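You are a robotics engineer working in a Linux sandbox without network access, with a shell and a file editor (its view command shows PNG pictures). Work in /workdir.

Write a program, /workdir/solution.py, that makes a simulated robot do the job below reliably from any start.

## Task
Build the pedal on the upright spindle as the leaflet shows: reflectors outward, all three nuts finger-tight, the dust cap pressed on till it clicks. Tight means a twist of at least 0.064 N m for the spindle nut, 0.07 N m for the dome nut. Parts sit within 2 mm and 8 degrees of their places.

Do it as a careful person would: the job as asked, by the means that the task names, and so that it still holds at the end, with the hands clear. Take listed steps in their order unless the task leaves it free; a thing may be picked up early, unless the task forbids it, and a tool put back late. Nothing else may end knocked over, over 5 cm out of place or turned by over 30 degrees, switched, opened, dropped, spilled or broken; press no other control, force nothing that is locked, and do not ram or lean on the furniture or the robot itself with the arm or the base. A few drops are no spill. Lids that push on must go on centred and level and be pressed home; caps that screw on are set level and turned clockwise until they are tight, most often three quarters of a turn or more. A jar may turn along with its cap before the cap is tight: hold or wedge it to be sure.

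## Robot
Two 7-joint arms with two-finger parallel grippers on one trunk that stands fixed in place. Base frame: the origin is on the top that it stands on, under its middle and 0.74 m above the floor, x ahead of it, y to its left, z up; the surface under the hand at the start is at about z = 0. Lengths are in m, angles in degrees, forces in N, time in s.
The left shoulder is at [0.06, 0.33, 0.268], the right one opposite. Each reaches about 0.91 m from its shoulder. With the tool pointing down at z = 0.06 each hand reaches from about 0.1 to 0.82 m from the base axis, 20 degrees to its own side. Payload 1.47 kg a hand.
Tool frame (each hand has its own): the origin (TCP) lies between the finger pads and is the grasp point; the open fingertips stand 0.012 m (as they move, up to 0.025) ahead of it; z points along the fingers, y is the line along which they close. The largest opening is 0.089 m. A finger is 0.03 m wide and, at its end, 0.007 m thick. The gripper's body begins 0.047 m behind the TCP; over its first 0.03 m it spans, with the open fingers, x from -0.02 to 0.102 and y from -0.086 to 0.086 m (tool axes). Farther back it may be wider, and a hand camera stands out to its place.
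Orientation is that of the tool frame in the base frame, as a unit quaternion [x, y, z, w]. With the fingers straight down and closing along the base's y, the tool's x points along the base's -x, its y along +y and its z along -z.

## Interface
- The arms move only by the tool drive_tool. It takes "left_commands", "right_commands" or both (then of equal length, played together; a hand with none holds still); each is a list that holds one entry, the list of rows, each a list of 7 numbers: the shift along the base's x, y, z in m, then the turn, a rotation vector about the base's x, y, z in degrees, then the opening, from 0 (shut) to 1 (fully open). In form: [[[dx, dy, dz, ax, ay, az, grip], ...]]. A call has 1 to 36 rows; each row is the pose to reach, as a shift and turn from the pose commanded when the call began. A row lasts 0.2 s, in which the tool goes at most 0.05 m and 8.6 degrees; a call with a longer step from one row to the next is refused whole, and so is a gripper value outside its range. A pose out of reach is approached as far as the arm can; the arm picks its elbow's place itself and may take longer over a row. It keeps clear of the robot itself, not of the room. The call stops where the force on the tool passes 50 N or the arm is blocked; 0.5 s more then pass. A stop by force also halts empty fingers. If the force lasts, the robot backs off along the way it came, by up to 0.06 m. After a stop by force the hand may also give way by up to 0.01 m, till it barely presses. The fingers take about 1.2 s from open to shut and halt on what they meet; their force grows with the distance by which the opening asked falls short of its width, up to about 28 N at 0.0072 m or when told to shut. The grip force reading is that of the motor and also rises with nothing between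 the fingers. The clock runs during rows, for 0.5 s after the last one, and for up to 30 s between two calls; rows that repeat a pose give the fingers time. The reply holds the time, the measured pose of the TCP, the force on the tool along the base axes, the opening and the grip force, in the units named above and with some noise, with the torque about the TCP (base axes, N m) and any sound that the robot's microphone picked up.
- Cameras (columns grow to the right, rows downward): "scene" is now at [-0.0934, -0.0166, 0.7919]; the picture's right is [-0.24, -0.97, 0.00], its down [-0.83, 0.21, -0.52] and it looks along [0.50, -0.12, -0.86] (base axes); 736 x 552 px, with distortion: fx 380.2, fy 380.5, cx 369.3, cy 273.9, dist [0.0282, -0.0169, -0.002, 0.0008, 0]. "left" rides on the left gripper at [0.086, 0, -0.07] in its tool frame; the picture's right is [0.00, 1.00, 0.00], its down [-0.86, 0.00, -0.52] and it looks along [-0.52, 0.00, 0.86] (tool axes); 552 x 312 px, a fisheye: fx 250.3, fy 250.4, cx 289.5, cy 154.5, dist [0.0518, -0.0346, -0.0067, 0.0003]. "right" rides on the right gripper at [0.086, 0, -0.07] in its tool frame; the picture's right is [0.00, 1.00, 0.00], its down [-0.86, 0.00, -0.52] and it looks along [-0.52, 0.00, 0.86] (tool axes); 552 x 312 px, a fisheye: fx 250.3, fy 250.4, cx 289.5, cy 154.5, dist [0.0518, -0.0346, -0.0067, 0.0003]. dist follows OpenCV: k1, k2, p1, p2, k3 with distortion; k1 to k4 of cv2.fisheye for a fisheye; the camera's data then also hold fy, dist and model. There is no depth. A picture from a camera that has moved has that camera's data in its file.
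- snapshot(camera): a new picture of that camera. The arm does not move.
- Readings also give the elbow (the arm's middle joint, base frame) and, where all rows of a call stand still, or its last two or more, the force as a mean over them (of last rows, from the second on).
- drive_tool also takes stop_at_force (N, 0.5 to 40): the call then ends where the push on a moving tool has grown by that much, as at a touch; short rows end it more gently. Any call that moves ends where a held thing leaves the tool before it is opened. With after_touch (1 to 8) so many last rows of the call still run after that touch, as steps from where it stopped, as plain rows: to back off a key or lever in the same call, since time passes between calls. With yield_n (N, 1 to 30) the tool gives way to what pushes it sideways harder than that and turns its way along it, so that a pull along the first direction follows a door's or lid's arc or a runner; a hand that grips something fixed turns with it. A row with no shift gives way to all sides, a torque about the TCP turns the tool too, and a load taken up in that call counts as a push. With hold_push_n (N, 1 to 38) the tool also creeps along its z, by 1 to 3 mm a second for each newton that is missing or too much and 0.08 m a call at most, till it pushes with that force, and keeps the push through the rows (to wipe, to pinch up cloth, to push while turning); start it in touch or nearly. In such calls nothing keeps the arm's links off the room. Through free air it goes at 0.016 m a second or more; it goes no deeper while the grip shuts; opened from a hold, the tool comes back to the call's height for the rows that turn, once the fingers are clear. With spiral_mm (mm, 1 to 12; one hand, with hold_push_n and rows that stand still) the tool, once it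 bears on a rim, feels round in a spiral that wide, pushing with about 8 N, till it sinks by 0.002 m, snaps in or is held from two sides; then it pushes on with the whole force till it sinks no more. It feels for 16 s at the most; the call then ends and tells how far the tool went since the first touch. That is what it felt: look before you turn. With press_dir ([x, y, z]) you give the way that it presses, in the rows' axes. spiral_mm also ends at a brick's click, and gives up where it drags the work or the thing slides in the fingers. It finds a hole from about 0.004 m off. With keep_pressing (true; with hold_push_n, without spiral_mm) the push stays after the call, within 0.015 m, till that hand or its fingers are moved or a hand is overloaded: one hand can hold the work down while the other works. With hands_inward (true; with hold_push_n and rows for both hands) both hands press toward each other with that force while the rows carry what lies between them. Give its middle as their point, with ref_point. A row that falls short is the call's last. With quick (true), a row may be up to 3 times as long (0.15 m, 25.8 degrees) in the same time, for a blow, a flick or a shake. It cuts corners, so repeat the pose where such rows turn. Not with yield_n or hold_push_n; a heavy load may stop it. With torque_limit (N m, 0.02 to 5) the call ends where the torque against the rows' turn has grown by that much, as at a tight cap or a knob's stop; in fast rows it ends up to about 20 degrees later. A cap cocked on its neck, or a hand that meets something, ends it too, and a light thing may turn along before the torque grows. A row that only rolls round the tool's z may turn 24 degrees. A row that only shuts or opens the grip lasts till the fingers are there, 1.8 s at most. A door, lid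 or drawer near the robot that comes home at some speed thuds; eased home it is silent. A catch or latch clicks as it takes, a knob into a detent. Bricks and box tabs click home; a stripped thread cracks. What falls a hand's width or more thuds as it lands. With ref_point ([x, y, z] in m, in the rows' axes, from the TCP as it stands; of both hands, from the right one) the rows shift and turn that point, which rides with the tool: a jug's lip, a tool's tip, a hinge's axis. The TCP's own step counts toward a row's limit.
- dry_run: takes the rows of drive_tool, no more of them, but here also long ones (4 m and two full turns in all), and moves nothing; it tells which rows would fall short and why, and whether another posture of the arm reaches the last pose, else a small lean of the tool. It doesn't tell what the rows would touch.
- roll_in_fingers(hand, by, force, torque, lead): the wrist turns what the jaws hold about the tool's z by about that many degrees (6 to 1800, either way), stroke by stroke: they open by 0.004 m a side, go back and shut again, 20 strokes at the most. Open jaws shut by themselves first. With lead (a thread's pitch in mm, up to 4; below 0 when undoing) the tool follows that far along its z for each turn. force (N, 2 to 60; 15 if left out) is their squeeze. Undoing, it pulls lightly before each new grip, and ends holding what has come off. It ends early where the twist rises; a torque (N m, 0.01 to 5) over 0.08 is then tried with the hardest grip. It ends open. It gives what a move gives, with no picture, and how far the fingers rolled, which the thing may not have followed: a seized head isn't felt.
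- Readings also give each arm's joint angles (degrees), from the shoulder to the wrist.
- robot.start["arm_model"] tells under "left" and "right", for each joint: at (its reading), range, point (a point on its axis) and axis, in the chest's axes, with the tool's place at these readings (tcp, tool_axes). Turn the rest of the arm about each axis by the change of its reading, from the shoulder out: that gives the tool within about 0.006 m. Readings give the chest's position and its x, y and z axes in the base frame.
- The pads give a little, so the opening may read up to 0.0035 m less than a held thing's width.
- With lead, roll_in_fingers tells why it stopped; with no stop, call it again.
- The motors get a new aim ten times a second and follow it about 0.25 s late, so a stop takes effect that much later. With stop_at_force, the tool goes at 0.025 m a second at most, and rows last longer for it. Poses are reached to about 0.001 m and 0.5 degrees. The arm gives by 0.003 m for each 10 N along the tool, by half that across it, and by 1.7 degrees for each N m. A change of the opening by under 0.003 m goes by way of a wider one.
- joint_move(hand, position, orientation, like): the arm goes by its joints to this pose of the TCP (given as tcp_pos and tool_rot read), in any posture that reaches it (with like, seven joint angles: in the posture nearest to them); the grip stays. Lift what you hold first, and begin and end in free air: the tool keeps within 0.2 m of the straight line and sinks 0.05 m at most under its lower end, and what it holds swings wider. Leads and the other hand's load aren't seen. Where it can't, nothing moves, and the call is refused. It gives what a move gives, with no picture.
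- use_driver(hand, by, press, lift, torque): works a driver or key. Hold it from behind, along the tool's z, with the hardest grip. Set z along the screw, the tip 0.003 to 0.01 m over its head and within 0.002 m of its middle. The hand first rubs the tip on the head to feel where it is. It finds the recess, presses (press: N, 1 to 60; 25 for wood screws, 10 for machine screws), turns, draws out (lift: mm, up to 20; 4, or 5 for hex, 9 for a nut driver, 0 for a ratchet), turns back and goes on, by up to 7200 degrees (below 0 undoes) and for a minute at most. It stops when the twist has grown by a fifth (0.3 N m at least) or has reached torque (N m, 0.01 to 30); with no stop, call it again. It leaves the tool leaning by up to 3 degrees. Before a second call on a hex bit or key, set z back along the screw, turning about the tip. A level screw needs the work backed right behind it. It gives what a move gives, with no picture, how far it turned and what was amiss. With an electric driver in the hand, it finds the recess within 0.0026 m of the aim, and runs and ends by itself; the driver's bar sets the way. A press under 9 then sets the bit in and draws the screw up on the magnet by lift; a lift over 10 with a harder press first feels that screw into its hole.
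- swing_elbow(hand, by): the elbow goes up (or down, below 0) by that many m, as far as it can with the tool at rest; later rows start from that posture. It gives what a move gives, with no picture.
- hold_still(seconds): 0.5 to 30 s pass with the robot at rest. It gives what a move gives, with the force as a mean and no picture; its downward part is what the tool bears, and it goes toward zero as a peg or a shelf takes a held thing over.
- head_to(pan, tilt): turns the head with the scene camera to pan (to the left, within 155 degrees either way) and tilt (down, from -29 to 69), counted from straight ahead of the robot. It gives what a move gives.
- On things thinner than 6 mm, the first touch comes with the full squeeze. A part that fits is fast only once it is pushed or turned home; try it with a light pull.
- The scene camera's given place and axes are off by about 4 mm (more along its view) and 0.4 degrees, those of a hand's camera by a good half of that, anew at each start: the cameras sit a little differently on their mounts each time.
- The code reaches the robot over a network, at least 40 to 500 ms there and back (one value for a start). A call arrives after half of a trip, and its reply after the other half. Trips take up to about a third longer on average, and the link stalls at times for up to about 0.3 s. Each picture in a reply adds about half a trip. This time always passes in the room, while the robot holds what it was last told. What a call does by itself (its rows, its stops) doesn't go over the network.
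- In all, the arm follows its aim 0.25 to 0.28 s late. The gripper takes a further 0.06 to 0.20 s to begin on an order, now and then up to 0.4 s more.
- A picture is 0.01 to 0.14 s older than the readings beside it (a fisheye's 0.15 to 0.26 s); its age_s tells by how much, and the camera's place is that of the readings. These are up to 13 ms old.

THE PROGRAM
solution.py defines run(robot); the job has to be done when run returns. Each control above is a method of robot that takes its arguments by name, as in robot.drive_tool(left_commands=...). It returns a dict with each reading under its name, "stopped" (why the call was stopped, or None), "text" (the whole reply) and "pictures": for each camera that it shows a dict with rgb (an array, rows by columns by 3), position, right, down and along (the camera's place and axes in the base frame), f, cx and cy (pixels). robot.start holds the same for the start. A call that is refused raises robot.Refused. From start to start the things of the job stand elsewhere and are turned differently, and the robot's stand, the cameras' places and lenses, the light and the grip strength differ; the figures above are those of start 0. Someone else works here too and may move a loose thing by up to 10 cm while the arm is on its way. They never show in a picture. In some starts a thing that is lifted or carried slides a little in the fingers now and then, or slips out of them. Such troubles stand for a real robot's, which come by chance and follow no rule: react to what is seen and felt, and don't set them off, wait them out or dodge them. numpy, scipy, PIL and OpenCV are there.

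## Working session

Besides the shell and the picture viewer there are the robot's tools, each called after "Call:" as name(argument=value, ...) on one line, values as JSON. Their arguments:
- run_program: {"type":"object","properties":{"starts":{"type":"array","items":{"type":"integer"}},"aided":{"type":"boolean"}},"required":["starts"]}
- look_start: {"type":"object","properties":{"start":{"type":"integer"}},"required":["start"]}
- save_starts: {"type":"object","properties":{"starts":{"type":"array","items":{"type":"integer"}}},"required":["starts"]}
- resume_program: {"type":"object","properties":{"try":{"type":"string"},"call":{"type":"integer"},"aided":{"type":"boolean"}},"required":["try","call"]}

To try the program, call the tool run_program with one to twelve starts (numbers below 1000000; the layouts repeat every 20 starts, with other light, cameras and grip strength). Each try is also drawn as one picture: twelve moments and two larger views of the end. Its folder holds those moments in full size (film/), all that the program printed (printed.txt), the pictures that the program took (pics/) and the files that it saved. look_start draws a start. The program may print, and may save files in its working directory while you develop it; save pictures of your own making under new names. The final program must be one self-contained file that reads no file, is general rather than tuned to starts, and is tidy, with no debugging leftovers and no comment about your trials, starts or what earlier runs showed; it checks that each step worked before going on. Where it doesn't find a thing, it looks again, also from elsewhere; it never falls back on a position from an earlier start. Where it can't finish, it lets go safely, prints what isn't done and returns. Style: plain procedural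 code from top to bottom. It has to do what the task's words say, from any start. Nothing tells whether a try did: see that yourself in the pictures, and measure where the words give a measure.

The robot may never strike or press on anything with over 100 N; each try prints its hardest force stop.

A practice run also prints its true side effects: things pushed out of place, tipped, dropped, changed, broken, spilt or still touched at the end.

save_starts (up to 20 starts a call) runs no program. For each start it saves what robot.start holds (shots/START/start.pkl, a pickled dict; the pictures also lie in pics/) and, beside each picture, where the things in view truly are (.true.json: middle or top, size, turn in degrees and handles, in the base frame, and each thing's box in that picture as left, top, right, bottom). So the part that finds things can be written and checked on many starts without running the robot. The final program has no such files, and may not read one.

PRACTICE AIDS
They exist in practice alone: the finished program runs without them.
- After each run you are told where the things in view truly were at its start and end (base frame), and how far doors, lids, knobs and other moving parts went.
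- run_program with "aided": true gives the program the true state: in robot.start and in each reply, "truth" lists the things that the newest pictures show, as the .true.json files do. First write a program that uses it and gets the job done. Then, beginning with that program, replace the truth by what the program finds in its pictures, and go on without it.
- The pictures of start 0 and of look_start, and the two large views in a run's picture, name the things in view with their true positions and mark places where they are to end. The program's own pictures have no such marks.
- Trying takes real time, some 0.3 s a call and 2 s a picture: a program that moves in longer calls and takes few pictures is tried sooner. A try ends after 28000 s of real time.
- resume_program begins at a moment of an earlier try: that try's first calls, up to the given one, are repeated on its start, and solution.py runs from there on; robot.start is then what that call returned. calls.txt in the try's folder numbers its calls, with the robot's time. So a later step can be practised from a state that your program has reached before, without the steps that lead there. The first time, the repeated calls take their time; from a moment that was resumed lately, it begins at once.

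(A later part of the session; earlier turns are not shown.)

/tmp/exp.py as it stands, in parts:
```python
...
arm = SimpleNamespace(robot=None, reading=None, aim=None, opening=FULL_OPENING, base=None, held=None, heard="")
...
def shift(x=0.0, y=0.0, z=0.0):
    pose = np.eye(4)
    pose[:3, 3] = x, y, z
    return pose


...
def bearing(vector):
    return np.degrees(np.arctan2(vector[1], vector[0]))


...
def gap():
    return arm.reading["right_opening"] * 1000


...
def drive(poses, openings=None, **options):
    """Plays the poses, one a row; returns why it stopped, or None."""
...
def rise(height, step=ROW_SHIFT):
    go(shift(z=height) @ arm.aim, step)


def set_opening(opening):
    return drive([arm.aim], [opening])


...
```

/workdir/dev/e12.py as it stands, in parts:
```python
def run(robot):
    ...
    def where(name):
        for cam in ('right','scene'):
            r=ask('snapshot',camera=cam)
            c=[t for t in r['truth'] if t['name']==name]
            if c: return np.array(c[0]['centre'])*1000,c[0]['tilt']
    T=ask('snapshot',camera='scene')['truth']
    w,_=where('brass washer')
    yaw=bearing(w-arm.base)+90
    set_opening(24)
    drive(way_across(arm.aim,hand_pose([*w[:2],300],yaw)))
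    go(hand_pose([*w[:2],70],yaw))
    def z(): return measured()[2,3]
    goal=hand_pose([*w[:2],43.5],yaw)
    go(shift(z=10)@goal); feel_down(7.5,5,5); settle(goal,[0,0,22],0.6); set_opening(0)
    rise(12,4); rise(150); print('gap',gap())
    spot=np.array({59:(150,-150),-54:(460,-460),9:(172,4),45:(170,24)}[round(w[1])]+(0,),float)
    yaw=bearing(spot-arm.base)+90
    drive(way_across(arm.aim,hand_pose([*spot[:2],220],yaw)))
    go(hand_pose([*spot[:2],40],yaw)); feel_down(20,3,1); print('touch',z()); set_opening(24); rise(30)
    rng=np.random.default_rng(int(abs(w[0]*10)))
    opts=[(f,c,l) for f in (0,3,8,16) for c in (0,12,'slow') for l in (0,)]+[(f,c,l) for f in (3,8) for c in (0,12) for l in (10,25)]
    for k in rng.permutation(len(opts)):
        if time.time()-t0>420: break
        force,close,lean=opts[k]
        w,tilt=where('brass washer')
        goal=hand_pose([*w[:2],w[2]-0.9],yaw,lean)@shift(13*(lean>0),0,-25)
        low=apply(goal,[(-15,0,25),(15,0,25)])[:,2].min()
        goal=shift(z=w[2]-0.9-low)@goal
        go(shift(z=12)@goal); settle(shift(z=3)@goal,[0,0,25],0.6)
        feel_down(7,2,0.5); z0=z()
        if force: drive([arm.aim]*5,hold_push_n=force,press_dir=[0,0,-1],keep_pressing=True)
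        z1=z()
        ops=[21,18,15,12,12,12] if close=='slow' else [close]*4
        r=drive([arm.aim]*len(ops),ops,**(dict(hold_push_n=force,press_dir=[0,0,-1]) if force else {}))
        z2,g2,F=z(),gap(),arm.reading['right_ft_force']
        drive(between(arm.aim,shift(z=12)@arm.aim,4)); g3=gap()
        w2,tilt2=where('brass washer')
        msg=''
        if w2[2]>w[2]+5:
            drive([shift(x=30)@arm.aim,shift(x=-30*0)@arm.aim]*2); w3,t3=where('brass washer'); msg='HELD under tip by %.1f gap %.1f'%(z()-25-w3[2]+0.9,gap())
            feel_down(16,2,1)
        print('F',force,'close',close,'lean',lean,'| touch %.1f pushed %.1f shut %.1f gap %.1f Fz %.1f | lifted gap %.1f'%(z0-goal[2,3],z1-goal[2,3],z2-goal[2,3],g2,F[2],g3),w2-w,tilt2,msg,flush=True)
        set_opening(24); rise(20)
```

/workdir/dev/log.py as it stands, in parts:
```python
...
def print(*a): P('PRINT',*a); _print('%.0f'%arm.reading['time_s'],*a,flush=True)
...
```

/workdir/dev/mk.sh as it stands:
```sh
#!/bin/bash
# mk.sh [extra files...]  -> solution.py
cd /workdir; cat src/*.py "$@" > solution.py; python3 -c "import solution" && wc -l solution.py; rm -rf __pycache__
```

```bash
cd /workdir; python3 - <<'EOF'
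s=open('dev/e12.py').read()
s=s.replace("-54:(460,-460)","-54:(150,-165)")
s=s.replace("            if c: return np.array(c[0]['centre'])*1000,c[0]['tilt']\n","            if c: return np.array(c[0]['centre'])*1000,c[0]['tilt']\n        return w,-1\n")
a=s.index("    opts=[");b=s.index("    for k in rng")
s=s[:a]+"    opts=[(f,c,l) for f in (0,3) for c in (14.8,14,13.2) for l in (0,4,10)]*2\n"+s[b:]
s=s.replace("set_opening(24); rise(20)","set_opening(20); rise(20)")
s=s.replace("ops=[21,18,15,12,12,12] if close=='slow' else [close]*4","ops=[close]*4")
s=s.replace("z2,g2,F=z(),gap(),arm.reading['right_ft_force']","z2,g2,F=z(),gap(),arm.reading['right_ft_force']; gf=arm.reading['right_gripper_force']")
s=s.replace("w2-w,tilt2,msg","gf,tilt2,msg").replace("time.time()-t0>420","time.time()-t0>480")
open('dev/e12.py','w').write(s)
EOF
dev/mk.sh dev/e12.py
```

```text
2144 solution.py
```

Call:
run_program(starts=[8,0,2,4], aided=true)

```text
start 8: the program ran to its end; ended at 546 s after 455 calls; force stops 0; side effects: none; picture: runs/028_start8/film.png
truly, at the start (base frame, m): large bearing middle [0.312, 0.047, 0.025], turned -91.0 degrees; pedal barrel middle [0.473, -0.026, 0.052], turned 59.0 degrees; small bearing middle [0.311, -0.021, 0.025], turned -91.0 degrees; brass washer middle [0.372, 0.045, 0.023], turned -91.0 degrees; pedal end plate middle [0.317, -0.257, 0.019], turned -108.0 degrees; rubber tread middle [0.426, -0.136, 0.031], turned 162.0 degrees; amber reflector middle [0.359, -0.304, 0.041], turned -18.0 degrees; rubber tread middle [0.488, -0.291, 0.012], turned -8.0 degrees; amber reflector middle [0.379, -0.243, 0.041], turned -18.0 degrees; spindle nut middle [0.371, -0.023, 0.025], turned -91.0 degrees; dust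 cap middle [0.241, -0.128, 0.01], turned 140.0 degrees; dome nut middle [0.186, -0.092, 0.007], turned 100.0 degrees; dome nut middle [0.487, -0.201, 0.007], turned 167.0 degrees; spoke guard middle [0.451, 0.16, 0.077], turned -90.0 degrees; peg board middle [0.348, -0.267, 0.012], turned -108.0 degrees; shiny twenty-eight-tooth sprocket middle [0.403, 0.16, 0.065], turned -90.0 degrees
truly, at the end (base frame, m): large bearing middle [0.312, 0.047, 0.025], turned -91.0 degrees; pedal barrel middle [0.473, -0.026, 0.052], turned 59.0 degrees; small bearing middle [0.311, -0.021, 0.025], turned -91.0 degrees; brass washer middle [0.169, 0.013, 0.001], turned -74.0 degrees; pedal end plate middle [0.317, -0.257, 0.019], turned -108.0 degrees; rubber tread middle [0.426, -0.136, 0.031], turned 162.0 degrees; amber reflector middle [0.359, -0.304, 0.041], turned -18.0 degrees; rubber tread middle [0.488, -0.291, 0.012], turned -8.0 degrees; amber reflector middle [0.379, -0.243, 0.041], turned -18.0 degrees; spindle nut middle [0.371, -0.023, 0.025], turned -91.0 degrees; dust cap middle [0.241, -0.128, 0.01], turned 140.0 degrees; dome nut middle [0.186, -0.092, 0.007], turned 100.0 degrees; shiny twelve-tooth sprocket middle [0.257, 0.162, 0.033], turned -90.0 degrees; shiny twenty-tooth sprocket middle [0.306, 0.16, 0.049], turned -90.0 degrees; peg board middle [0.383, 0.011, 0.019], turned -91.0 degrees; shiny sixteen-tooth sprocket middle [0.354, 0.16, 0.041], turned -90.0 degrees
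p 14.1
F 3 close 13.2 lean 4 | touch 0.3 pushed 0.2 shut 1.5 gap 12.8 Fz 3.2 | lifted gap 12.8 0.1 0 
F 3 close 13.2 lean 10 | touch 0.2 pushed 0.1 shut 0.2 gap 14.3 Fz 0.6 | lifted gap 12.8 10.2 0 
F 0 close 13.2 lean 10 | touch 0.4 pushed 0.4 shut 0.5 gap 14.4 Fz 0.0 | lifted gap 14.4 3.6 0 HELD under tip by 2.3 gap 14.4
F 3 close 13.2 lean 0 | touch 0.4 pushed 0.3 shut 0.8 gap 13.4 Fz 0.6 | lifted gap 13.4 1.0 0 
F 3 close 14.8 lean 0 | touch 0.2 pushed 0.1 shut 0.2 gap 14.7 Fz 1.0 | lifted gap 14.7 0.6 0 
F 3 close 14.8 lean 0 | touch 0.1 pushed 0.1 shut 0.1 gap 14.9 Fz 0.2 | lifted gap 14.9 0.3 0 
F 3 close 14.8 lean 4 | touch 0.3 pushed 0.3 shut 0.3 gap 15.2 Fz 0.5 | lifted gap 15.2 0.5 0 
F 0 close 13.2 lean 0 | touch 0.3 pushed 0.3 shut 1.3 gap 13.3 Fz 2.4 | lifted gap 13.3 0.5 0 
F 0 close 13.2 lean 10 | touch 0.4 pushed 0.4 shut 0.7 gap 14.4 Fz 0.8 | lifted gap 14.4 2.9 0 HELD under tip by 2.8 gap 14.4
F 0 close 14 lean 4 | touch 0.0 pushed 0.0 shut 0.3 gap 14.5 Fz 0.7 | lifted gap 13.8 0.2 0 
F 0 close 14 lean 0 | touch 0.3 pushed 0.3 shut 0.8 gap 13.9 Fz 1.3 | lifted gap 13.9 0.2 0 
F 0 close 14.8 lean 4 | touch 0.1 pushed 0.1 shut 0.1 gap 14.7 Fz 0.1 | lifted gap 14.7 0.1 0 
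F 3 close 14.8 lean 10 | touch 0.1 pushed 0.1 shut -0.0 gap 14.7 Fz 3.1 | lifted gap 14.7 0.1 0 
F 3 close 13.2 lean 0 | touch 0.2 pushed 0.2 shut 1.4 gap 13.0 Fz 3.8 | lifted gap 13.0 0.0 0 
F 0 close 13.2 lean 4 | touch 0.2 pushed 0.2 shut 0.8 gap 13.3 Fz 2.8 | lifted gap 13.3 0.2 0 
F 0 close 14 lean 10 | touch 0.2 pushed 0.2 shut 0.2 gap 14.5 Fz -0.1 | lifted gap 14.8 0.9 0 HELD under tip by 3.1 gap 14.4
F 0 close 14 lean 10 | touch 0.2 pushed 0.2 shut 0.3 gap 14.4 Fz 0.1 | lifted gap 14.4 0.4 0 HELD under tip by 2.7 gap 14.4
F 0 close 13.2 lean 4 | touch 0.3 pushed 0.3 shut 1.0 gap 13.6 Fz 3.1 | lifted gap 13.6 0.0 0 
F 3 close 14.8 lean 4 | touch 0.1 pushed 0.0 shut 0.1 gap 14.6 Fz 0.1 | lifted gap 14.6 0.1 0 
F 0 close 14 lean 4 | touch 0.1 pushed 0.1 shut 0.6 gap 14.2 Fz 1.1 | lifted gap 13.3 0.2 0 
F 0 close 14.8 lean 0 | touch 0.2 pushed 0.2 shut 0.2 gap 14.9 Fz 0.8 | lifted gap 14.9 0.0 0 
F 0 close 14.8 lean 4 | touch 0.2 pushed 0.2 shut 0.1 gap 14.7 Fz 0.1 | lifted gap 14.7 0.0 0 
F 3 close 14 lean 10 | touch 0.2 pushed 0.1 shut 0.2 gap 14.6 Fz 4.2 | lifted gap 13.7 5.4 0 
F 0 close 14.8 lean 0 | touch 0.4 pushed 0.4 shut 0.3 gap 14.7 Fz 0.3 | lifted gap 14.7 0.2 0 
F 0 close 13.2 lean 0 | touch 0.3 pushed 0.3 shut 1.2 gap 13.2 Fz 1.6 | lifted gap 13.7 0.1 0

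start 0: the program ran to its end; ended at 467 s after 442 calls; force stops 0; side effects: none; picture: runs/028_start0/film.png
truly, at the start (base frame, m): large bearing middle [0.286, 0.059, 0.025], turned -90.0 degrees; pedal barrel middle [0.42, 0.025, 0.052], turned -90.0 degrees; small bearing middle [0.286, -0.009, 0.025], turned -90.0 degrees; brass washer middle [0.346, 0.059, 0.023], turned -90.0 degrees; pedal end plate middle [0.295, -0.258, 0.019], turned -87.0 degrees; rubber tread middle [0.486, -0.225, 0.031], turned -55.0 degrees; amber reflector middle [0.35, -0.287, 0.041], turned 3.0 degrees; rubber tread middle [0.453, -0.128, 0.031], turned 159.0 degrees; amber reflector middle [0.347, -0.223, 0.041], turned 3.0 degrees; spindle nut middle [0.346, -0.009, 0.025], turned -90.0 degrees; dust cap middle [0.24, -0.089, 0.01], turned 60.0 degrees; dome nut middle [0.362, -0.359, 0.007], turned 98.0 degrees; dome nut middle [0.501, -0.139, 0.007], turned -40.0 degrees; spoke guard middle [0.451, 0.16, 0.077], turned -90.0 degrees; shiny twenty-eight-tooth sprocket middle [0.403, 0.16, 0.065], turned -90.0 degrees; shiny sixteen-tooth sprocket middle [0.354, 0.16, 0.041], turned -90.0 degrees
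truly, at the end (base frame, m): large bearing middle [0.286, 0.059, 0.025], turned -90.0 degrees; pedal barrel middle [0.42, 0.025, 0.052], turned -90.0 degrees; small bearing middle [0.286, -0.009, 0.025], turned -90.0 degrees; brass washer middle [0.154, -0.144, 0.001], turned -85.0 degrees; pedal end plate middle [0.295, -0.258, 0.019], turned -87.0 degrees; rubber tread middle [0.486, -0.225, 0.031], turned -55.0 degrees; amber reflector middle [0.35, -0.287, 0.041], turned 3.0 degrees; rubber tread middle [0.453, -0.128, 0.031], turned 159.0 degrees; amber reflector middle [0.347, -0.223, 0.041], turned 3.0 degrees; spindle nut middle [0.346, -0.009, 0.025], turned -90.0 degrees; dust cap middle [0.24, -0.089, 0.01], turned 60.0 degrees; dome nut middle [0.362, -0.359, 0.007], turned 98.0 degrees; dome nut middle [0.501, -0.139, 0.007], turned -40.0 degrees; peg board middle [0.327, -0.256, 0.012], turned -87.0 degrees; peg board middle [0.358, 0.025, 0.019], turned -90.0 degrees; shiny twelve-tooth sprocket middle [0.257, 0.162, 0.033], turned -90.0 degrees
gap 13.0 Fz 3.7 | lifted gap 13.0 0.4 0 
F 0 close 14.8 lean 0 | touch 0.2 pushed 0.2 shut 0.3 gap 14.7 Fz -0.4 | lifted gap 14.7 0.2 0 
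F 3 close 14 lean 0 | touch 0.1 pushed 0.1 shut 0.9 gap 13.5 Fz -0.1 | lifted gap 13.5 0.3 0 
F 3 close 13.2 lean 10 | touch 0.2 pushed 0.2 shut 0.2 gap 14.3 Fz 1.0 | lifted gap 14.3 3.7 0 HELD under tip by 3.1 gap 14.3
F 3 close 14 lean 4 | touch 0.4 pushed 0.0 shut 1.3 gap 14.6 Fz -0.2 | lifted gap 14.6 0.0 0 
F 3 close 14.8 lean 10 | touch 0.1 pushed -0.0 shut 0.2 gap 15.5 Fz 4.7 | lifted gap 14.8 0.0 0 
F 3 close 14.8 lean 4 | touch 0.2 pushed 0.1 shut 0.2 gap 15.2 Fz 0.5 | lifted gap 15.2 0.6 0 
F 0 close 13.2 lean 4 | touch 0.3 pushed 0.3 shut 0.8 gap 13.3 Fz 1.9 | lifted gap 13.3 0.2 0 
F 3 close 14 lean 10 | touch 0.3 pushed 0.3 shut 0.1 gap 14.3 Fz 0.7 | lifted gap 14.3 0.1 0 HELD under tip by 2.7 gap 14.3
F 0 close 14.8 lean 0 | touch 0.3 pushed 0.3 shut 0.3 gap 14.8 Fz 0.0 | lifted gap 14.8 0.0 0 
F 3 close 14.8 lean 4 | touch 0.0 pushed 0.1 shut 0.2 gap 14.5 Fz 1.7 | lifted gap 14.5 0.8 0 
F 3 close 14 lean 10 | touch 0.3 pushed 0.3 shut 0.3 gap 14.2 Fz 2.8 | lifted gap 14.2 1.4 0 HELD under tip by 2.4 gap 14.2
F 3 close 14 lean 4 | touch 0.3 pushed 0.1 shut 0.6 gap 14.1 Fz 1.9 | lifted gap 13.6 0.4 0 
F 3 close 14.8 lean 0 | touch 0.4 pushed 0.4 shut -0.0 gap 14.9 Fz -0.1 | lifted gap 14.9 0.0 0 
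F 3 close 13.2 lean 0 | touch 0.2 pushed 0.2 shut 1.4 gap 13.1 Fz 2.4 | lifted gap 13.1 0.0 0 
F 3 close 14.8 lean 0 | touch 0.3 pushed 0.3 shut 0.7 gap 14.7 Fz 0.4 | lifted gap 14.7 0.1 0 
F 3 close 13.2 lean 10 | touch 0.3 pushed 0.2 shut 0.2 gap 14.6 Fz 2.9 | lifted gap 14.6 4.3 0 HELD under tip by 2.7 gap 14.6
F 3 close 14.8 lean 10 | touch 0.2 pushed 0.1 shut 0.2 gap 14.4 Fz 0.6 | lifted gap 14.4 0.5 0 
F 3 close 13.2 lean 4 | touch 0.1 pushed 0.0 shut 1.4 gap 10.8 Fz 4.3 | lifted gap 13.1 0.1 0 
F 0 close 13.2 lean 10 | touch 0.2 pushed 0.2 shut 0.5 gap 13.8 Fz 0.9 | lifted gap 13.8 2.2 0 HELD under tip by 3.2 gap 13.8
F 0 close 14 lean 10 | touch 0.2 pushed 0.2 shut 0.3 gap 14.4 Fz 0.6 | lifted gap 14.0 0.3 0 
F 0 close 14 lean 4 | touch 0.1 pushed 0.1 shut 0.8 gap 13.9 Fz 2.0 | lifted gap 13.9 0.2 0 
F 3 close 13.2 lean 0 | touch 0.2 pushed 0.2 shut 1.2 gap 12.6 Fz 4.4 | lifted gap 12.6 0.0 0 
F 3 close 13.2 lean 4 | touch 0.2 pushed 0.2 shut 1.1 gap 12.8 Fz 5.8 | lifted gap 12.8 0.0 0 
F 0 close 14 lean 10 | touch 0.6 pushed 0.6 shut 0.6 gap 14.5 Fz 0.3 | lifted gap 14.5 1.1 1 HELD under tip by 3.1 gap 14.5

start 2: the program crashed; ended at 22 s after 14 calls; force stops 0; side effects: pedal washer is still touched; picture: runs/028_start2/film.png
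truly, at the start (base frame, m): large bearing middle [0.233, -0.06, 0.025], turned -84.0 degrees; pedal barrel middle [0.427, -0.255, 0.042], turned 81.0 degrees; small bearing middle [0.24, -0.128, 0.025], turned -84.0 degrees; brass washer middle [0.293, -0.054, 0.023], turned -84.0 degrees; pedal end plate middle [0.274, -0.386, 0.019], turned -90.0 degrees; rubber tread middle [0.128, -0.441, 0.031], turned 73.0 degrees; amber reflector middle [0.328, -0.418, 0.041], turned 0.0 degrees; rubber tread middle [0.365, -0.266, 0.031], turned -23.0 degrees; amber reflector middle [0.328, -0.354, 0.041], turned 0.0 degrees; spindle nut middle [0.3, -0.122, 0.025], turned -84.0 degrees; dust cap middle [0.125, -0.077, 0.01], turned -81.0 degrees; dome nut middle [0.19, -0.275, 0.007], turned -63.0 degrees; dome nut middle [0.304, -0.263, 0.013], turned 100.0 degrees; spoke guard middle [0.401, 0.06, 0.077], turned -90.0 degrees; shiny twenty-eight-tooth sprocket middle [0.353, 0.06, 0.065], turned -90.0 degrees; peg board middle [0.306, -0.386, 0.012], turned -90.0 degrees
truly, at the end (base frame, m): large bearing middle [0.233, -0.06, 0.025], turned -84.0 degrees; pedal barrel middle [0.427, -0.255, 0.042], turned 81.0 degrees; small bearing middle [0.24, -0.128, 0.025], turned -84.0 degrees; brass washer middle [0.15, -0.166, 0.077], turned -73.0 degrees; pedal end plate middle [0.274, -0.386, 0.019], turned -90.0 degrees; rubber tread middle [0.128, -0.441, 0.031], turned 73.0 degrees; amber reflector middle [0.328, -0.418, 0.041], turned 0.0 degrees; rubber tread middle [0.365, -0.266, 0.031], turned -23.0 degrees; amber reflector middle [0.328, -0.354, 0.041], turned 0.0 degrees; spindle nut middle [0.3, -0.122, 0.025], turned -84.0 degrees; dust cap middle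 [0.125, -0.077, 0.01], turned -81.0 degrees; dome nut middle [0.19, -0.275, 0.007], turned -63.0 degrees; dome nut middle [0.304, -0.263, 0.013], turned 100.0 degrees; peg board middle [0.308, -0.087, 0.019], turned -84.0 degrees; shiny twelve-tooth sprocket middle [0.207, 0.061, 0.033], turned -90.0 degrees; shiny twenty-tooth sprocket middle [0.256, 0.06, 0.049], turned -90.0 degrees
gap 15.2
Traceback (most recent call last):
  File "solution.py", line 2120, in run
    go(hand_pose([*spot[:2],40],yaw)); feel_down(20,3,1); print('touch',z()); set_opening(24); rise(30)
    ~~^^^^^^^^^^^^^^^^^^^^^^^^^^^^^^^
  File "solution.py", line 186, in go
    raise Trouble(stop)
<run_path>.Trouble: the hand fell short

start 4: the program ran to its end; ended at 473 s after 441 calls; force stops 0; side effects: none; picture: runs/028_start4/film.png
truly, at the start (base frame, m): large bearing middle [0.286, 0.009, 0.025], turned -90.0 degrees; pedal barrel middle [0.421, -0.196, 0.042], turned -92.0 degrees; small bearing middle [0.286, -0.059, 0.025], turned -90.0 degrees; brass washer middle [0.346, 0.009, 0.023], turned -90.0 degrees; pedal end plate middle [0.228, -0.341, 0.019], turned -86.0 degrees; rubber tread middle [0.471, -0.416, 0.031], turned 33.0 degrees; amber reflector middle [0.284, -0.369, 0.041], turned 4.0 degrees; rubber tread middle [0.252, -0.18, 0.031], turned -49.0 degrees; amber reflector middle [0.28, -0.305, 0.041], turned 4.0 degrees; spindle nut middle [0.346, -0.059, 0.025], turned -90.0 degrees; dust cap middle [0.173, -0.103, 0.01], turned 151.0 degrees; dome nut middle [0.319, -0.123, 0.007], turned 27.0 degrees; dome nut middle [0.185, -0.175, 0.007], turned 55.0 degrees; peg board middle [0.26, -0.339, 0.012], turned -86.0 degrees; shiny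 twenty-eight-tooth sprocket middle [0.403, 0.11, 0.065], turned -90.0 degrees; spoke guard middle [0.451, 0.11, 0.077], turned -90.0 degrees
truly, at the end (base frame, m): large bearing middle [0.286, 0.009, 0.025], turned -90.0 degrees; pedal barrel middle [0.421, -0.196, 0.042], turned -92.0 degrees; small bearing middle [0.286, -0.059, 0.025], turned -90.0 degrees; brass washer middle [0.198, 0.001, 0.001], turned -73.0 degrees; pedal end plate middle [0.228, -0.341, 0.019], turned -86.0 degrees; rubber tread middle [0.471, -0.416, 0.031], turned 33.0 degrees; amber reflector middle [0.284, -0.369, 0.041], turned 4.0 degrees; rubber tread middle [0.252, -0.18, 0.031], turned -49.0 degrees; amber reflector middle [0.28, -0.305, 0.041], turned 4.0 degrees; spindle nut middle [0.346, -0.059, 0.025], turned -90.0 degrees; dust cap middle [0.173, -0.103, 0.01], turned 151.0 degrees; dome nut middle [0.319, -0.123, 0.007], turned 27.0 degrees; dome nut middle [0.185, -0.175, 0.007], turned 55.0 degrees; shiny twelve-tooth sprocket middle [0.257, 0.112, 0.033], turned -90.0 degrees; shiny twenty-tooth sprocket middle [0.306, 0.11, 0.049], turned -90.0 degrees; peg board middle [0.358, -0.025, 0.019], turned -90.0 degrees
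0.2 pushed 0.2 shut 0.9 gap 13.5 Fz 4.2 | lifted gap 13.4 0.4 0 
F 0 close 14.8 lean 0 | touch 0.3 pushed 0.3 shut 0.4 gap 14.4 Fz 0.2 | lifted gap 14.4 0.1 0 
F 3 close 14 lean 0 | touch 0.2 pushed 0.2 shut 1.0 gap 13.7 Fz 3.2 | lifted gap 13.7 0.8 0 
F 3 close 13.2 lean 10 | touch -0.0 pushed 0.1 shut 0.1 gap 14.6 Fz 3.1 | lifted gap 12.6 3.9 0 
F 3 close 14 lean 4 | touch 0.1 pushed 0.1 shut 0.4 gap 13.7 Fz 5.6 | lifted gap 13.7 0.6 0 
F 3 close 14.8 lean 10 | touch 0.3 pushed 0.2 shut -0.0 gap 14.7 Fz 5.1 | lifted gap 14.4 0.7 0 
F 3 close 14.8 lean 4 | touch 0.1 pushed 0.1 shut 0.3 gap 14.4 Fz 3.4 | lifted gap 14.4 0.2 0 
F 0 close 13.2 lean 4 | touch 0.1 pushed 0.1 shut 1.0 gap 13.5 Fz 2.7 | lifted gap 13.5 0.2 0 
F 3 close 14 lean 10 | touch 0.4 pushed 0.3 shut 0.2 gap 14.5 Fz 4.2 | lifted gap 14.5 1.7 2 HELD under tip by 2.5 gap 14.5
F 0 close 14.8 lean 0 | touch 0.1 pushed 0.1 shut 0.4 gap 14.2 Fz 0.6 | lifted gap 14.2 0.1 0 
F 3 close 14.8 lean 4 | touch 0.0 pushed 0.1 shut 0.1 gap 14.3 Fz 4.0 | lifted gap 14.3 1.0 0 
F 3 close 14 lean 10 | touch 0.3 pushed 0.3 shut 0.3 gap 14.7 Fz 0.9 | lifted gap 14.7 1.1 0 HELD under tip by 2.7 gap 14.7
F 3 close 14 lean 4 | touch -0.1 pushed -0.1 shut 0.3 gap 16.4 Fz 0.6 | lifted gap 13.7 0.8 0 
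F 3 close 14.8 lean 0 | touch 0.2 pushed 0.2 shut 0.4 gap 14.8 Fz 1.1 | lifted gap 14.8 0.1 0 
F 3 close 13.2 lean 0 | touch 0.3 pushed 0.3 shut 1.0 gap 13.5 Fz 3.1 | lifted gap 13.3 0.5 0 
F 3 close 14.8 lean 0 | touch 0.2 pushed 0.3 shut 0.3 gap 15.0 Fz 3.8 | lifted gap 14.4 0.7 0 
F 3 close 13.2 lean 10 | touch 0.2 pushed -0.1 shut -0.0 gap 14.2 Fz -0.2 | lifted gap 14.2 4.3 0 HELD under tip by 14.3 gap 18.3
F 3 close 14.8 lean 10 | touch 0.2 pushed 0.2 shut -0.0 gap 14.8 Fz 6.6 | lifted gap 14.4 3.7 0 
F 3 close 13.2 lean 4 | touch 0.3 pushed 0.2 shut 1.3 gap 12.8 Fz 2.7 | lifted gap 12.8 0.0 0 
F 0 close 13.2 lean 10 | touch 0.3 pushed 0.3 shut 0.2 gap 14.5 Fz 0.4 | lifted gap 14.5 3.8 0 HELD under tip by 3.2 gap 14.5
F 0 close 14 lean 10 | touch 0.2 pushed 0.2 shut 0.2 gap 14.9 Fz -0.1 | lifted gap 14.4 0.3 0 HELD under tip by 2.8 gap 14.4
F 0 close 14 lean 4 | touch 0.1 pushed 0.1 shut 0.9 gap 13.8 Fz 3.0 | lifted gap 13.8 0.1 0 
F 3 close 13.2 lean 0 | touch 0.3 pushed 0.3 shut 1.5 gap 12.9 Fz -0.4 | lifted gap 12.9 0.1 0 
F 3 close 13.2 lean 4 | touch 0.2 pushed 0.1 shut 0.9 gap 13.8 Fz 5.5 | lifted gap 13.1 0.6 0 
F 0 close 14 lean 10 | touch 0.3 pushed 0.3 shut 0.3 gap 14.9 Fz -0.4 | lifted gap 14.0 0.6 0
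```

```bash
cd /workdir; cat runs/028_start{0,4,8}/printed.txt | grep "^F " | awk '{k=$2" "$4" "$6; n[k]++; if ($0~/HELD/) h[k]++} END{for(k in n) print k, h[k]+0"/"n[k]}' | sort -k3,3n -k2,2n -k1,1n
```

```text
0 13.2 0 0/6
3 13.2 0 0/6
0 14 0 0/6
3 14 0 0/6
0 14.8 0 0/6
3 14.8 0 0/6
0 13.2 4 0/6
3 13.2 4 0/6
0 14 4 0/6
3 14 4 0/6
0 14.8 4 0/6
3 14.8 4 0/6
0 13.2 10 6/6
3 13.2 10 4/6
0 14 10 4/6
3 14 10 5/6
0 14.8 10 1/6
3 14.8 10 0/6
```

```bash
cd /workdir; python3 - <<'EOF'
s=open('dev/e12.py').read()
s=s.replace("-54:(150,-165)","-54:(170,-160)")
a=s.index("    opts=[");b=s.index("    for k in rng")
s=s[:a]+"    opts=[(o,c,l) for o in (10,12.5,15) for c in (13.2,12) for l in (0,9,14,22,35)]\n"+s[b:]
s=s.replace("force,close,lean=opts[k]","off,close,lean=opts[k]; force=0").replace("shift(13*(lean>0),0,-25)","shift(off,0,-25)").replace("print('F',force,","print('F',off,")
s=s.replace("goal=shift(z=w[2]-0.9-low)@goal","goal=shift(z=w[2]-0.9-low)@goal")
s=s.replace("drive([shift(x=30)@arm.aim,shift(x=-30*0)@arm.aim]*2)","drive([shift(x=40,z=20)@arm.aim,shift(x=-30*0)@arm.aim]*3)")
s=s.replace("yaw=bearing(spot-arm.base)+90","yaw=bearing(spot-arm.base)+180")
s=s.replace("-54:(170,-160)","-54:(170,-160),").replace(",,",",")
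open('dev/e12.py','w').write(s)
EOF
dev/mk.sh dev/e12.py
```

```text
2144 solution.py
```

Call:
run_program(starts=[8,20,24,28], aided=true)

```text
start 8: the program ran to its end; ended at 475 s after 369 calls; force stops 0; side effects: none; picture: runs/029_start8/film.png
truly, at the start (base frame, m): large bearing middle [0.312, 0.047, 0.025], turned -91.0 degrees; pedal barrel middle [0.473, -0.026, 0.052], turned 59.0 degrees; small bearing middle [0.311, -0.021, 0.025], turned -91.0 degrees; brass washer middle [0.372, 0.045, 0.023], turned -91.0 degrees; pedal end plate middle [0.317, -0.257, 0.019], turned -108.0 degrees; rubber tread middle [0.426, -0.136, 0.031], turned 162.0 degrees; amber reflector middle [0.359, -0.304, 0.041], turned -18.0 degrees; rubber tread middle [0.488, -0.291, 0.012], turned -8.0 degrees; amber reflector middle [0.379, -0.243, 0.041], turned -18.0 degrees; spindle nut middle [0.371, -0.023, 0.025], turned -91.0 degrees; dust cap middle [0.241, -0.128, 0.01], turned 140.0 degrees; dome nut middle [0.186, -0.092, 0.007], turned 100.0 degrees; dome nut middle [0.487, -0.201, 0.007], turned 167.0 degrees; spoke guard middle [0.451, 0.16, 0.077], turned -90.0 degrees; peg board middle [0.348, -0.267, 0.012], turned -108.0 degrees; shiny twenty-eight-tooth sprocket middle [0.403, 0.16, 0.065], turned -90.0 degrees
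truly, at the end (base frame, m): large bearing middle [0.312, 0.047, 0.025], turned -91.0 degrees; pedal barrel middle [0.473, -0.026, 0.052], turned 59.0 degrees; small bearing middle [0.311, -0.021, 0.025], turned -91.0 degrees; brass washer middle [0.185, 0.023, 0.001], turned 21.0 degrees; pedal end plate middle [0.317, -0.257, 0.019], turned -108.0 degrees; rubber tread middle [0.426, -0.136, 0.031], turned 162.0 degrees; amber reflector middle [0.359, -0.304, 0.041], turned -18.0 degrees; rubber tread middle [0.488, -0.291, 0.012], turned -8.0 degrees; amber reflector middle [0.379, -0.243, 0.041], turned -18.0 degrees; spindle nut middle [0.371, -0.023, 0.025], turned -91.0 degrees; dust cap middle [0.241, -0.128, 0.01], turned 140.0 degrees; dome nut middle [0.186, -0.092, 0.007], turned 100.0 degrees; dome nut middle [0.487, -0.201, 0.007], turned 167.0 degrees; shiny twelve-tooth sprocket middle [0.257, 0.162, 0.033], turned -90.0 degrees; shiny twenty-tooth sprocket middle [0.306, 0.16, 0.049], turned -90.0 degrees; peg board middle [0.383, 0.011, 0.019], turned -91.0 degrees
ap 14.4 7.8 1 HELD under tip by 2.7 gap 14.4
F 15 close 12 lean 35 | touch 0.3 pushed 0.3 shut 0.3 gap 14.7 Fz 0.3 | lifted gap 14.7 8.1 0 HELD under tip by 4.8 gap 14.7
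F 15 close 13.2 lean 35 | touch 0.1 pushed 0.1 shut 0.2 gap 14.9 Fz 0.2 | lifted gap 14.9 3.8 0 HELD under tip by 3.9 gap 14.9
F 12.5 close 12 lean 35 | touch 0.1 pushed 0.1 shut 1.1 gap 11.5 Fz 4.2 | lifted gap 11.6 0.1 0 
F 15 close 13.2 lean 0 | touch 0.3 pushed 0.3 shut 1.4 gap 11.0 Fz 3.6 | lifted gap 12.9 0.6 0 
F 15 close 13.2 lean 9 | touch 0.6 pushed 0.6 shut 0.5 gap 14.7 Fz 0.0 | lifted gap 14.7 3.4 0 HELD under tip by 2.2 gap 14.4
F 10 close 12 lean 35 | touch 0.1 pushed 0.1 shut 0.3 gap 12.3 Fz 1.8 | lifted gap 12.0 0.5 0 
F 12.5 close 12 lean 14 | touch 0.2 pushed 0.2 shut 0.4 gap 13.9 Fz 1.2 | lifted gap 13.1 3.3 2 HELD under tip by 15.3 gap 12.1
F 10 close 13.2 lean 35 | touch 0.3 pushed 0.3 shut 0.2 gap 13.2 Fz -0.9 | lifted gap 13.2 0.0 0 
F 10 close 12 lean 22 | touch 0.1 pushed 0.1 shut 0.3 gap 12.4 Fz 1.1 | lifted gap 12.4 0.1 0 
F 10 close 13.2 lean 22 | touch 0.2 pushed 0.2 shut 0.1 gap 13.0 Fz 0.7 | lifted gap 13.0 0.1 0 
F 12.5 close 13.2 lean 9 | touch 0.1 pushed 0.1 shut 0.3 gap 14.2 Fz -0.8 | lifted gap 14.2 3.2 1 HELD under tip by 2.2 gap 14.2
F 12.5 close 12 lean 0 | touch 0.4 pushed 0.4 shut 1.4 gap 12.1 Fz 3.4 | lifted gap 12.1 0.3 0 
F 15 close 12 lean 0 | touch 0.4 pushed 0.4 shut 1.5 gap 12.0 Fz 2.9 | lifted gap 12.0 0.2 0 
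F 10 close 12 lean 14 | touch 0.2 pushed 0.2 shut 0.4 gap 12.0 Fz 0.8 | lifted gap 12.0 0.1 0 
F 12.5 close 13.2 lean 0 | touch 0.3 pushed 0.3 shut 1.2 gap 13.3 Fz 3.4 | lifted gap 12.7 0.1 0 
F 15 close 13.2 lean 14 | touch 0.2 pushed 0.2 shut 0.1 gap 14.9 Fz -0.1 | lifted gap 14.9 3.3 0 HELD under tip by 3.5 gap 14.2
F 12.5 close 12 lean 22 | touch 0.2 pushed 0.2 shut 0.2 gap 14.3 Fz -0.2 | lifted gap 14.3 6.8 0 HELD under tip by 16.3 gap 13.6
F 10 close 13.2 lean 9 | touch 0.1 pushed 0.1 shut 0.4 gap 13.2 Fz 0.8 | lifted gap 12.9 1.1 0 
F 15 close 12 lean 14 | touch 0.2 pushed 0.2 shut 1.2 gap 12.8 Fz 2.0 | lifted gap 11.9 2.8 0 
F 15 close 12 lean 22 | touch 0.3 pushed 0.3 shut 0.1 gap 14.5 Fz -0.6 | lifted gap 14.5 7.1 1 HELD under tip by 4.4 gap 14.5
F 10 close 12 lean 0 | touch 0.1 pushed 0.1 shut 1.5 gap 11.6 Fz 2.6 | lifted gap 11.6 0.1 0 
F 10 close 13.2 lean 0 | touch 0.3 pushed 0.3 shut 1.2 gap 12.7 Fz 3.2 | lifted gap 12.7 0.0 0 
F 10 close 12 lean 9 | touch 0.1 pushed 0.1 shut 0.2 gap 13.7 Fz -0.2 | lifted gap 12.1 3.2 0

start 20: the program crashed; ended at 36 s after 24 calls; force stops 0; side effects: none; picture: runs/029_start20/film.png
truly, at the start (base frame, m): large bearing middle [0.286, 0.059, 0.025], turned -90.0 degrees; pedal barrel middle [0.42, 0.025, 0.052], turned -90.0 degrees; small bearing middle [0.286, -0.009, 0.025], turned -90.0 degrees; brass washer middle [0.346, 0.059, 0.023], turned -90.0 degrees; pedal end plate middle [0.295, -0.258, 0.019], turned -87.0 degrees; rubber tread middle [0.486, -0.225, 0.031], turned -55.0 degrees; amber reflector middle [0.35, -0.287, 0.041], turned 3.0 degrees; rubber tread middle [0.453, -0.128, 0.031], turned 159.0 degrees; amber reflector middle [0.347, -0.223, 0.041], turned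 3.0 degrees; spindle nut middle [0.346, -0.009, 0.025], turned -90.0 degrees; dust cap middle [0.24, -0.089, 0.01], turned 60.0 degrees; dome nut middle [0.362, -0.359, 0.007], turned 98.0 degrees; dome nut middle [0.501, -0.139, 0.007], turned -40.0 degrees; peg board middle [0.327, -0.256, 0.012], turned -87.0 degrees; spoke guard middle [0.451, 0.16, 0.077], turned -90.0 degrees; shiny twenty-eight-tooth sprocket middle [0.403, 0.16, 0.065], turned -90.0 degrees
truly, at the end (base frame, m): large bearing middle [0.286, 0.059, 0.025], turned -90.0 degrees; pedal barrel middle [0.42, 0.025, 0.052], turned -90.0 degrees; small bearing middle [0.286, -0.009, 0.025], turned -90.0 degrees; brass washer middle [0.149, -0.151, 0.001], turned 8.0 degrees; pedal end plate middle [0.295, -0.258, 0.019], turned -87.0 degrees; rubber tread middle [0.486, -0.225, 0.031], turned -55.0 degrees; amber reflector middle [0.35, -0.287, 0.041], turned 3.0 degrees; rubber tread middle [0.453, -0.128, 0.031], turned 159.0 degrees; amber reflector middle [0.347, -0.223, 0.041], turned 3.0 degrees; spindle nut middle [0.346, -0.009, 0.025], turned -90.0 degrees; dust cap middle [0.24, -0.089, 0.01], turned 60.0 degrees; dome nut middle [0.362, -0.359, 0.007], turned 98.0 degrees; dome nut middle [0.501, -0.139, 0.007], turned -40.0 degrees; peg board middle [0.327, -0.256, 0.012], turned -87.0 degrees; peg board middle [0.358, 0.025, 0.019], turned -90.0 degrees; shiny twelve-tooth sprocket middle [0.257, 0.162, 0.033], turned -90.0 degrees
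gap 14.8
touch 25.3
Traceback (most recent call last):
  File "solution.py", line 2130, in run
    go(shift(z=12)@goal); settle(shift(z=3)@goal,[0,0,25],0.6)
    ~~^^^^^^^^^^^^^^^^^^
  File "solution.py", line 186, in go
    raise Trouble(stop)
<run_path>.Trouble: the hand fell short

start 24: the program ran to its end; ended at 606 s after 384 calls; force stops 0; side effects: none; picture: runs/029_start24/film.png
truly, at the start (base frame, m): large bearing middle [0.286, 0.009, 0.025], turned -90.0 degrees; pedal barrel middle [0.421, -0.196, 0.042], turned -92.0 degrees; small bearing middle [0.286, -0.059, 0.025], turned -90.0 degrees; brass washer middle [0.346, 0.009, 0.023], turned -90.0 degrees; pedal end plate middle [0.228, -0.341, 0.019], turned -86.0 degrees; rubber tread middle [0.471, -0.417, 0.031], turned 33.0 degrees; amber reflector middle [0.283, -0.369, 0.041], turned 4.0 degrees; rubber tread middle [0.252, -0.18, 0.031], turned -49.0 degrees; amber reflector middle [0.279, -0.305, 0.041], turned 4.0 degrees; spindle nut middle [0.346, -0.059, 0.025], turned -90.0 degrees; dust cap middle [0.173, -0.103, 0.01], turned 151.0 degrees; dome nut middle [0.319, -0.123, 0.007], turned 27.0 degrees; dome nut middle [0.185, -0.175, 0.007], turned 55.0 degrees; spoke guard middle [0.451, 0.11, 0.077], turned -90.0 degrees; shiny twenty-eight-tooth sprocket middle [0.403, 0.11, 0.065], turned -90.0 degrees; leaflet middle [0.447, -0.71, 0.133], turned -90.0 degrees
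truly, at the end (base frame, m): large bearing middle [0.286, 0.009, 0.025], turned -90.0 degrees; pedal barrel middle [0.421, -0.196, 0.042], turned -92.0 degrees; small bearing middle [0.286, -0.059, 0.025], turned -90.0 degrees; brass washer middle [0.182, 0.011, 0.001], turned 12.0 degrees; pedal end plate middle [0.228, -0.341, 0.019], turned -86.0 degrees; rubber tread middle [0.471, -0.417, 0.031], turned 33.0 degrees; amber reflector middle [0.283, -0.369, 0.041], turned 4.0 degrees; rubber tread middle [0.252, -0.18, 0.031], turned -49.0 degrees; amber reflector middle [0.279, -0.305, 0.041], turned 4.0 degrees; spindle nut middle [0.346, -0.059, 0.025], turned -90.0 degrees; dust cap middle [0.173, -0.103, 0.01], turned 151.0 degrees; dome nut middle [0.319, -0.123, 0.007], turned 27.0 degrees; dome nut middle [0.185, -0.175, 0.007], turned 55.0 degrees; shiny twelve-tooth sprocket middle [0.257, 0.111, 0.033], turned -90.0 degrees; shiny twenty-tooth sprocket middle [0.306, 0.11, 0.049], turned -90.0 degrees; peg board middle [0.358, -0.025, 0.019], turned -90.0 degrees
1 shut 1.1 gap 12.7 Fz 2.4 | lifted gap 12.7 0.2 0 
F 10 close 12 lean 9 | touch 0.4 pushed 0.4 shut 0.4 gap 13.5 Fz 0.2 | lifted gap 13.5 3.2 0 HELD under tip by 2.4 gap 13.5
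F 12.5 close 12 lean 14 | touch 0.3 pushed 0.3 shut 0.3 gap 14.7 Fz 0.7 | lifted gap 14.7 6.0 1 HELD under tip by 3.1 gap 14.7
F 10 close 12 lean 14 | touch 0.1 pushed 0.1 shut 0.4 gap 12.2 Fz 0.8 | lifted gap 12.2 1.0 0 
F 15 close 12 lean 0 | touch -0.1 pushed -0.1 shut 1.4 gap 11.9 Fz 1.4 | lifted gap 11.9 0.2 0 
F 10 close 13.2 lean 14 | touch 0.2 pushed 0.2 shut 0.3 gap 13.2 Fz 0.0 | lifted gap 12.9 0.5 0 
F 15 close 13.2 lean 9 | touch 0.2 pushed 0.2 shut 0.3 gap 14.7 Fz 0.7 | lifted gap 14.2 2.7 2 HELD under tip by 3.0 gap 14.2
F 12.5 close 13.2 lean 0 | touch 0.1 pushed 0.1 shut 1.1 gap 12.7 Fz 1.7 | lifted gap 12.7 0.1 0 
F 15 close 13.2 lean 35 | touch 0.0 pushed 0.0 shut 0.3 gap 14.8 Fz 0.5 | lifted gap 14.8 2.9 0 HELD under tip by 4.6 gap 14.5
F 12.5 close 13.2 lean 35 | touch 0.0 pushed 0.0 shut 0.0 gap 14.6 Fz 0.4 | lifted gap 14.6 2.5 0 HELD under tip by 4.9 gap 14.6
F 15 close 13.2 lean 0 | touch 0.2 pushed 0.2 shut 1.4 gap 12.7 Fz 3.5 | lifted gap 12.9 0.1 0 
F 15 close 12 lean 9 | touch 0.2 pushed 0.2 shut 0.2 gap 15.0 Fz 0.1 | lifted gap 15.0 5.1 0 HELD under tip by 2.6 gap 15.0
F 10 close 12 lean 35 | touch 0.1 pushed 0.1 shut 0.2 gap 12.2 Fz 0.0 | lifted gap 12.2 0.1 0 
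F 15 close 12 lean 35 | touch 0.0 pushed 0.0 shut 0.0 gap 14.9 Fz -0.1 | lifted gap 14.9 6.4 0 HELD under tip by 4.5 gap 14.9
F 15 close 13.2 lean 14 | touch 0.3 pushed 0.3 shut 0.3 gap 14.9 Fz 0.9 | lifted gap 13.4 2.4 0 
F 15 close 12 lean 22 | touch 0.3 pushed 0.3 shut 0.3 gap 14.9 Fz 0.3 | lifted gap 14.9 5.6 1 HELD under tip by 4.6 gap 14.9
F 10 close 12 lean 22 | touch 0.0 pushed 0.0 shut 0.1 gap 12.1 Fz 0.8 | lifted gap 12.1 0.9 0 
F 15 close 13.2 lean 22 | touch 0.1 pushed 0.1 shut 0.1 gap 14.5 Fz 0.5 | lifted gap 14.5 2.3 0 HELD under tip by 4.4 gap 14.5
F 10 close 13.2 lean 35 | touch 0.0 pushed 0.0 shut 0.0 gap 13.0 Fz 1.1 | lifted gap 13.0 0.1 0 
F 12.5 close 12 lean 0 | touch -0.0 pushed -0.0 shut 1.7 gap 11.3 Fz 2.0 | lifted gap 11.0 0.4 0 
F 12.5 close 13.2 lean 22 | touch 0.2 pushed 0.2 shut 0.3 gap 14.4 Fz 0.4 | lifted gap 14.4 2.0 0 HELD under tip by 4.2 gap 14.4
F 12.5 close 12 lean 9 | touch 0.2 pushed 0.2 shut 0.4 gap 14.5 Fz 0.4 | lifted gap 14.5 5.5 1 HELD under tip by 2.6 gap 14.5
F 10 close 12 lean 0 | touch 0.4 pushed 0.4 shut 1.5 gap 11.9 Fz 2.8 | lifted gap 11.5 0.4 0

start 28: the program ran to its end; ended at 452 s after 363 calls; force stops 0; side effects: none; picture: runs/029_start28/film.png
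truly, at the start (base frame, m): large bearing middle [0.312, 0.047, 0.025], turned -91.0 degrees; pedal barrel middle [0.473, -0.026, 0.052], turned 59.0 degrees; small bearing middle [0.311, -0.021, 0.025], turned -91.0 degrees; brass washer middle [0.372, 0.045, 0.023], turned -91.0 degrees; pedal end plate middle [0.317, -0.257, 0.019], turned -108.0 degrees; rubber tread middle [0.426, -0.136, 0.031], turned 162.0 degrees; amber reflector middle [0.359, -0.304, 0.041], turned -18.0 degrees; rubber tread middle [0.488, -0.291, 0.012], turned -8.0 degrees; amber reflector middle [0.379, -0.243, 0.041], turned -18.0 degrees; spindle nut middle [0.371, -0.023, 0.025], turned -91.0 degrees; dust cap middle [0.241, -0.128, 0.01], turned 140.0 degrees; dome nut middle [0.186, -0.092, 0.007], turned 100.0 degrees; dome nut middle [0.487, -0.201, 0.007], turned 167.0 degrees; peg board middle [0.348, -0.267, 0.012], turned -108.0 degrees; spoke guard middle [0.451, 0.16, 0.077], turned -90.0 degrees; shiny twenty-eight-tooth sprocket middle [0.403, 0.16, 0.065], turned -90.0 degrees
truly, at the end (base frame, m): large bearing middle [0.312, 0.047, 0.025], turned -91.0 degrees; pedal barrel middle [0.473, -0.026, 0.052], turned 59.0 degrees; small bearing middle [0.311, -0.021, 0.025], turned -91.0 degrees; brass washer middle [0.201, 0.033, 0.001], turned 24.0 degrees; pedal end plate middle [0.317, -0.257, 0.019], turned -108.0 degrees; rubber tread middle [0.426, -0.136, 0.031], turned 162.0 degrees; amber reflector middle [0.359, -0.304, 0.041], turned -18.0 degrees; rubber tread middle [0.488, -0.291, 0.012], turned -8.0 degrees; amber reflector middle [0.379, -0.243, 0.041], turned -18.0 degrees; spindle nut middle [0.371, -0.023, 0.025], turned -91.0 degrees;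 dust cap middle [0.241, -0.128, 0.01], turned 140.0 degrees; dome nut middle [0.186, -0.092, 0.007], turned 100.0 degrees; dome nut middle [0.487, -0.201, 0.007], turned 167.0 degrees; shiny twelve-tooth sprocket middle [0.257, 0.162, 0.033], turned -90.0 degrees; shiny twenty-tooth sprocket middle [0.306, 0.16, 0.049], turned -90.0 degrees; peg board middle [0.383, 0.011, 0.019], turned -91.0 degrees
 0.1 gap 13.8 Fz 1.1 | lifted gap 13.8 8.6 0 HELD under tip by 14.4 gap 13.4
F 15 close 12 lean 9 | touch 0.4 pushed 0.4 shut 0.4 gap 14.4 Fz 0.7 | lifted gap 14.4 7.2 0 HELD under tip by 2.9 gap 14.4
F 15 close 12 lean 35 | touch 0.2 pushed 0.2 shut 0.3 gap 14.6 Fz 1.0 | lifted gap 14.6 7.7 1 HELD under tip by 4.0 gap 14.6
F 15 close 13.2 lean 35 | touch 0.2 pushed 0.2 shut 0.1 gap 14.8 Fz -0.1 | lifted gap 14.8 6.6 0 HELD under tip by 4.0 gap 14.8
F 12.5 close 12 lean 35 | touch 0.1 pushed 0.1 shut 0.1 gap 12.4 Fz 1.4 | lifted gap 12.0 0.1 0 
F 15 close 13.2 lean 0 | touch 0.5 pushed 0.5 shut 1.6 gap 12.9 Fz 3.5 | lifted gap 12.9 0.0 0 
F 15 close 13.2 lean 9 | touch 0.2 pushed 0.2 shut 1.0 gap 13.6 Fz 1.6 | lifted gap 12.8 1.5 0 
F 10 close 12 lean 35 | touch 0.2 pushed 0.2 shut 0.0 gap 11.7 Fz 0.2 | lifted gap 11.7 0.0 0 
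F 12.5 close 12 lean 14 | touch 0.1 pushed 0.1 shut 0.8 gap 11.9 Fz 2.9 | lifted gap 11.9 0.0 0 
F 10 close 13.2 lean 35 | touch 0.4 pushed 0.4 shut 0.4 gap 13.2 Fz 0.1 | lifted gap 12.7 0.3 0 
F 10 close 12 lean 22 | touch 0.1 pushed 0.1 shut 0.2 gap 12.0 Fz 0.8 | lifted gap 12.0 0.2 0 
F 10 close 13.2 lean 22 | touch 0.1 pushed 0.1 shut 0.2 gap 12.8 Fz -1.3 | lifted gap 12.8 0.1 0 
F 12.5 close 13.2 lean 9 | touch 0.1 pushed 0.1 shut 0.6 gap 13.4 Fz 2.1 | lifted gap 12.6 0.9 0 
F 12.5 close 12 lean 0 | touch 0.3 pushed 0.3 shut 1.6 gap 12.2 Fz 3.3 | lifted gap 12.2 0.2 0 
F 15 close 12 lean 0 | touch 0.2 pushed 0.2 shut 1.4 gap 12.0 Fz 4.2 | lifted gap 12.0 0.3 0 
F 10 close 12 lean 14 | touch 0.1 pushed 0.1 shut 0.4 gap 12.2 Fz 1.7 | lifted gap 12.1 0.9 0 
F 12.5 close 13.2 lean 0 | touch 0.1 pushed 0.1 shut 1.2 gap 12.8 Fz 3.1 | lifted gap 12.8 0.0 0 
F 15 close 13.2 lean 14 | touch 0.2 pushed 0.2 shut 0.3 gap 14.7 Fz 0.7 | lifted gap 14.7 3.6 1 HELD under tip by 3.6 gap 14.7
F 12.5 close 12 lean 22 | touch 0.3 pushed 0.3 shut 0.4 gap 13.7 Fz 1.9 | lifted gap 10.6 6.5 0 
F 10 close 13.2 lean 9 | touch 0.1 pushed 0.1 shut 0.2 gap 13.3 Fz 0.3 | lifted gap 13.3 0.1 0 
F 15 close 12 lean 14 | touch 0.2 pushed 0.2 shut 1.2 gap 13.3 Fz 4.7 | lifted gap 11.5 2.7 0 
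F 15 close 12 lean 22 | touch 0.3 pushed 0.3 shut 1.3 gap 12.3 Fz 3.5 | lifted gap 11.2 0.5 0 
F 10 close 12 lean 0 | touch 0.2 pushed 0.2 shut 1.4 gap 11.5 Fz 2.9 | lifted gap 11.5 0.6 0 
F 10 close 13.2 lean 0 | touch 0.1 pushed 0.1 shut 1.3 gap 12.7 Fz 2.7 | lifted gap 12.7 0.1 0 
F 10 close 12 lean 9 | touch 0.3 pushed 0.3 shut 0.5 gap 12.2 Fz 1.3 | lifted gap 11.9 0.1 0
```

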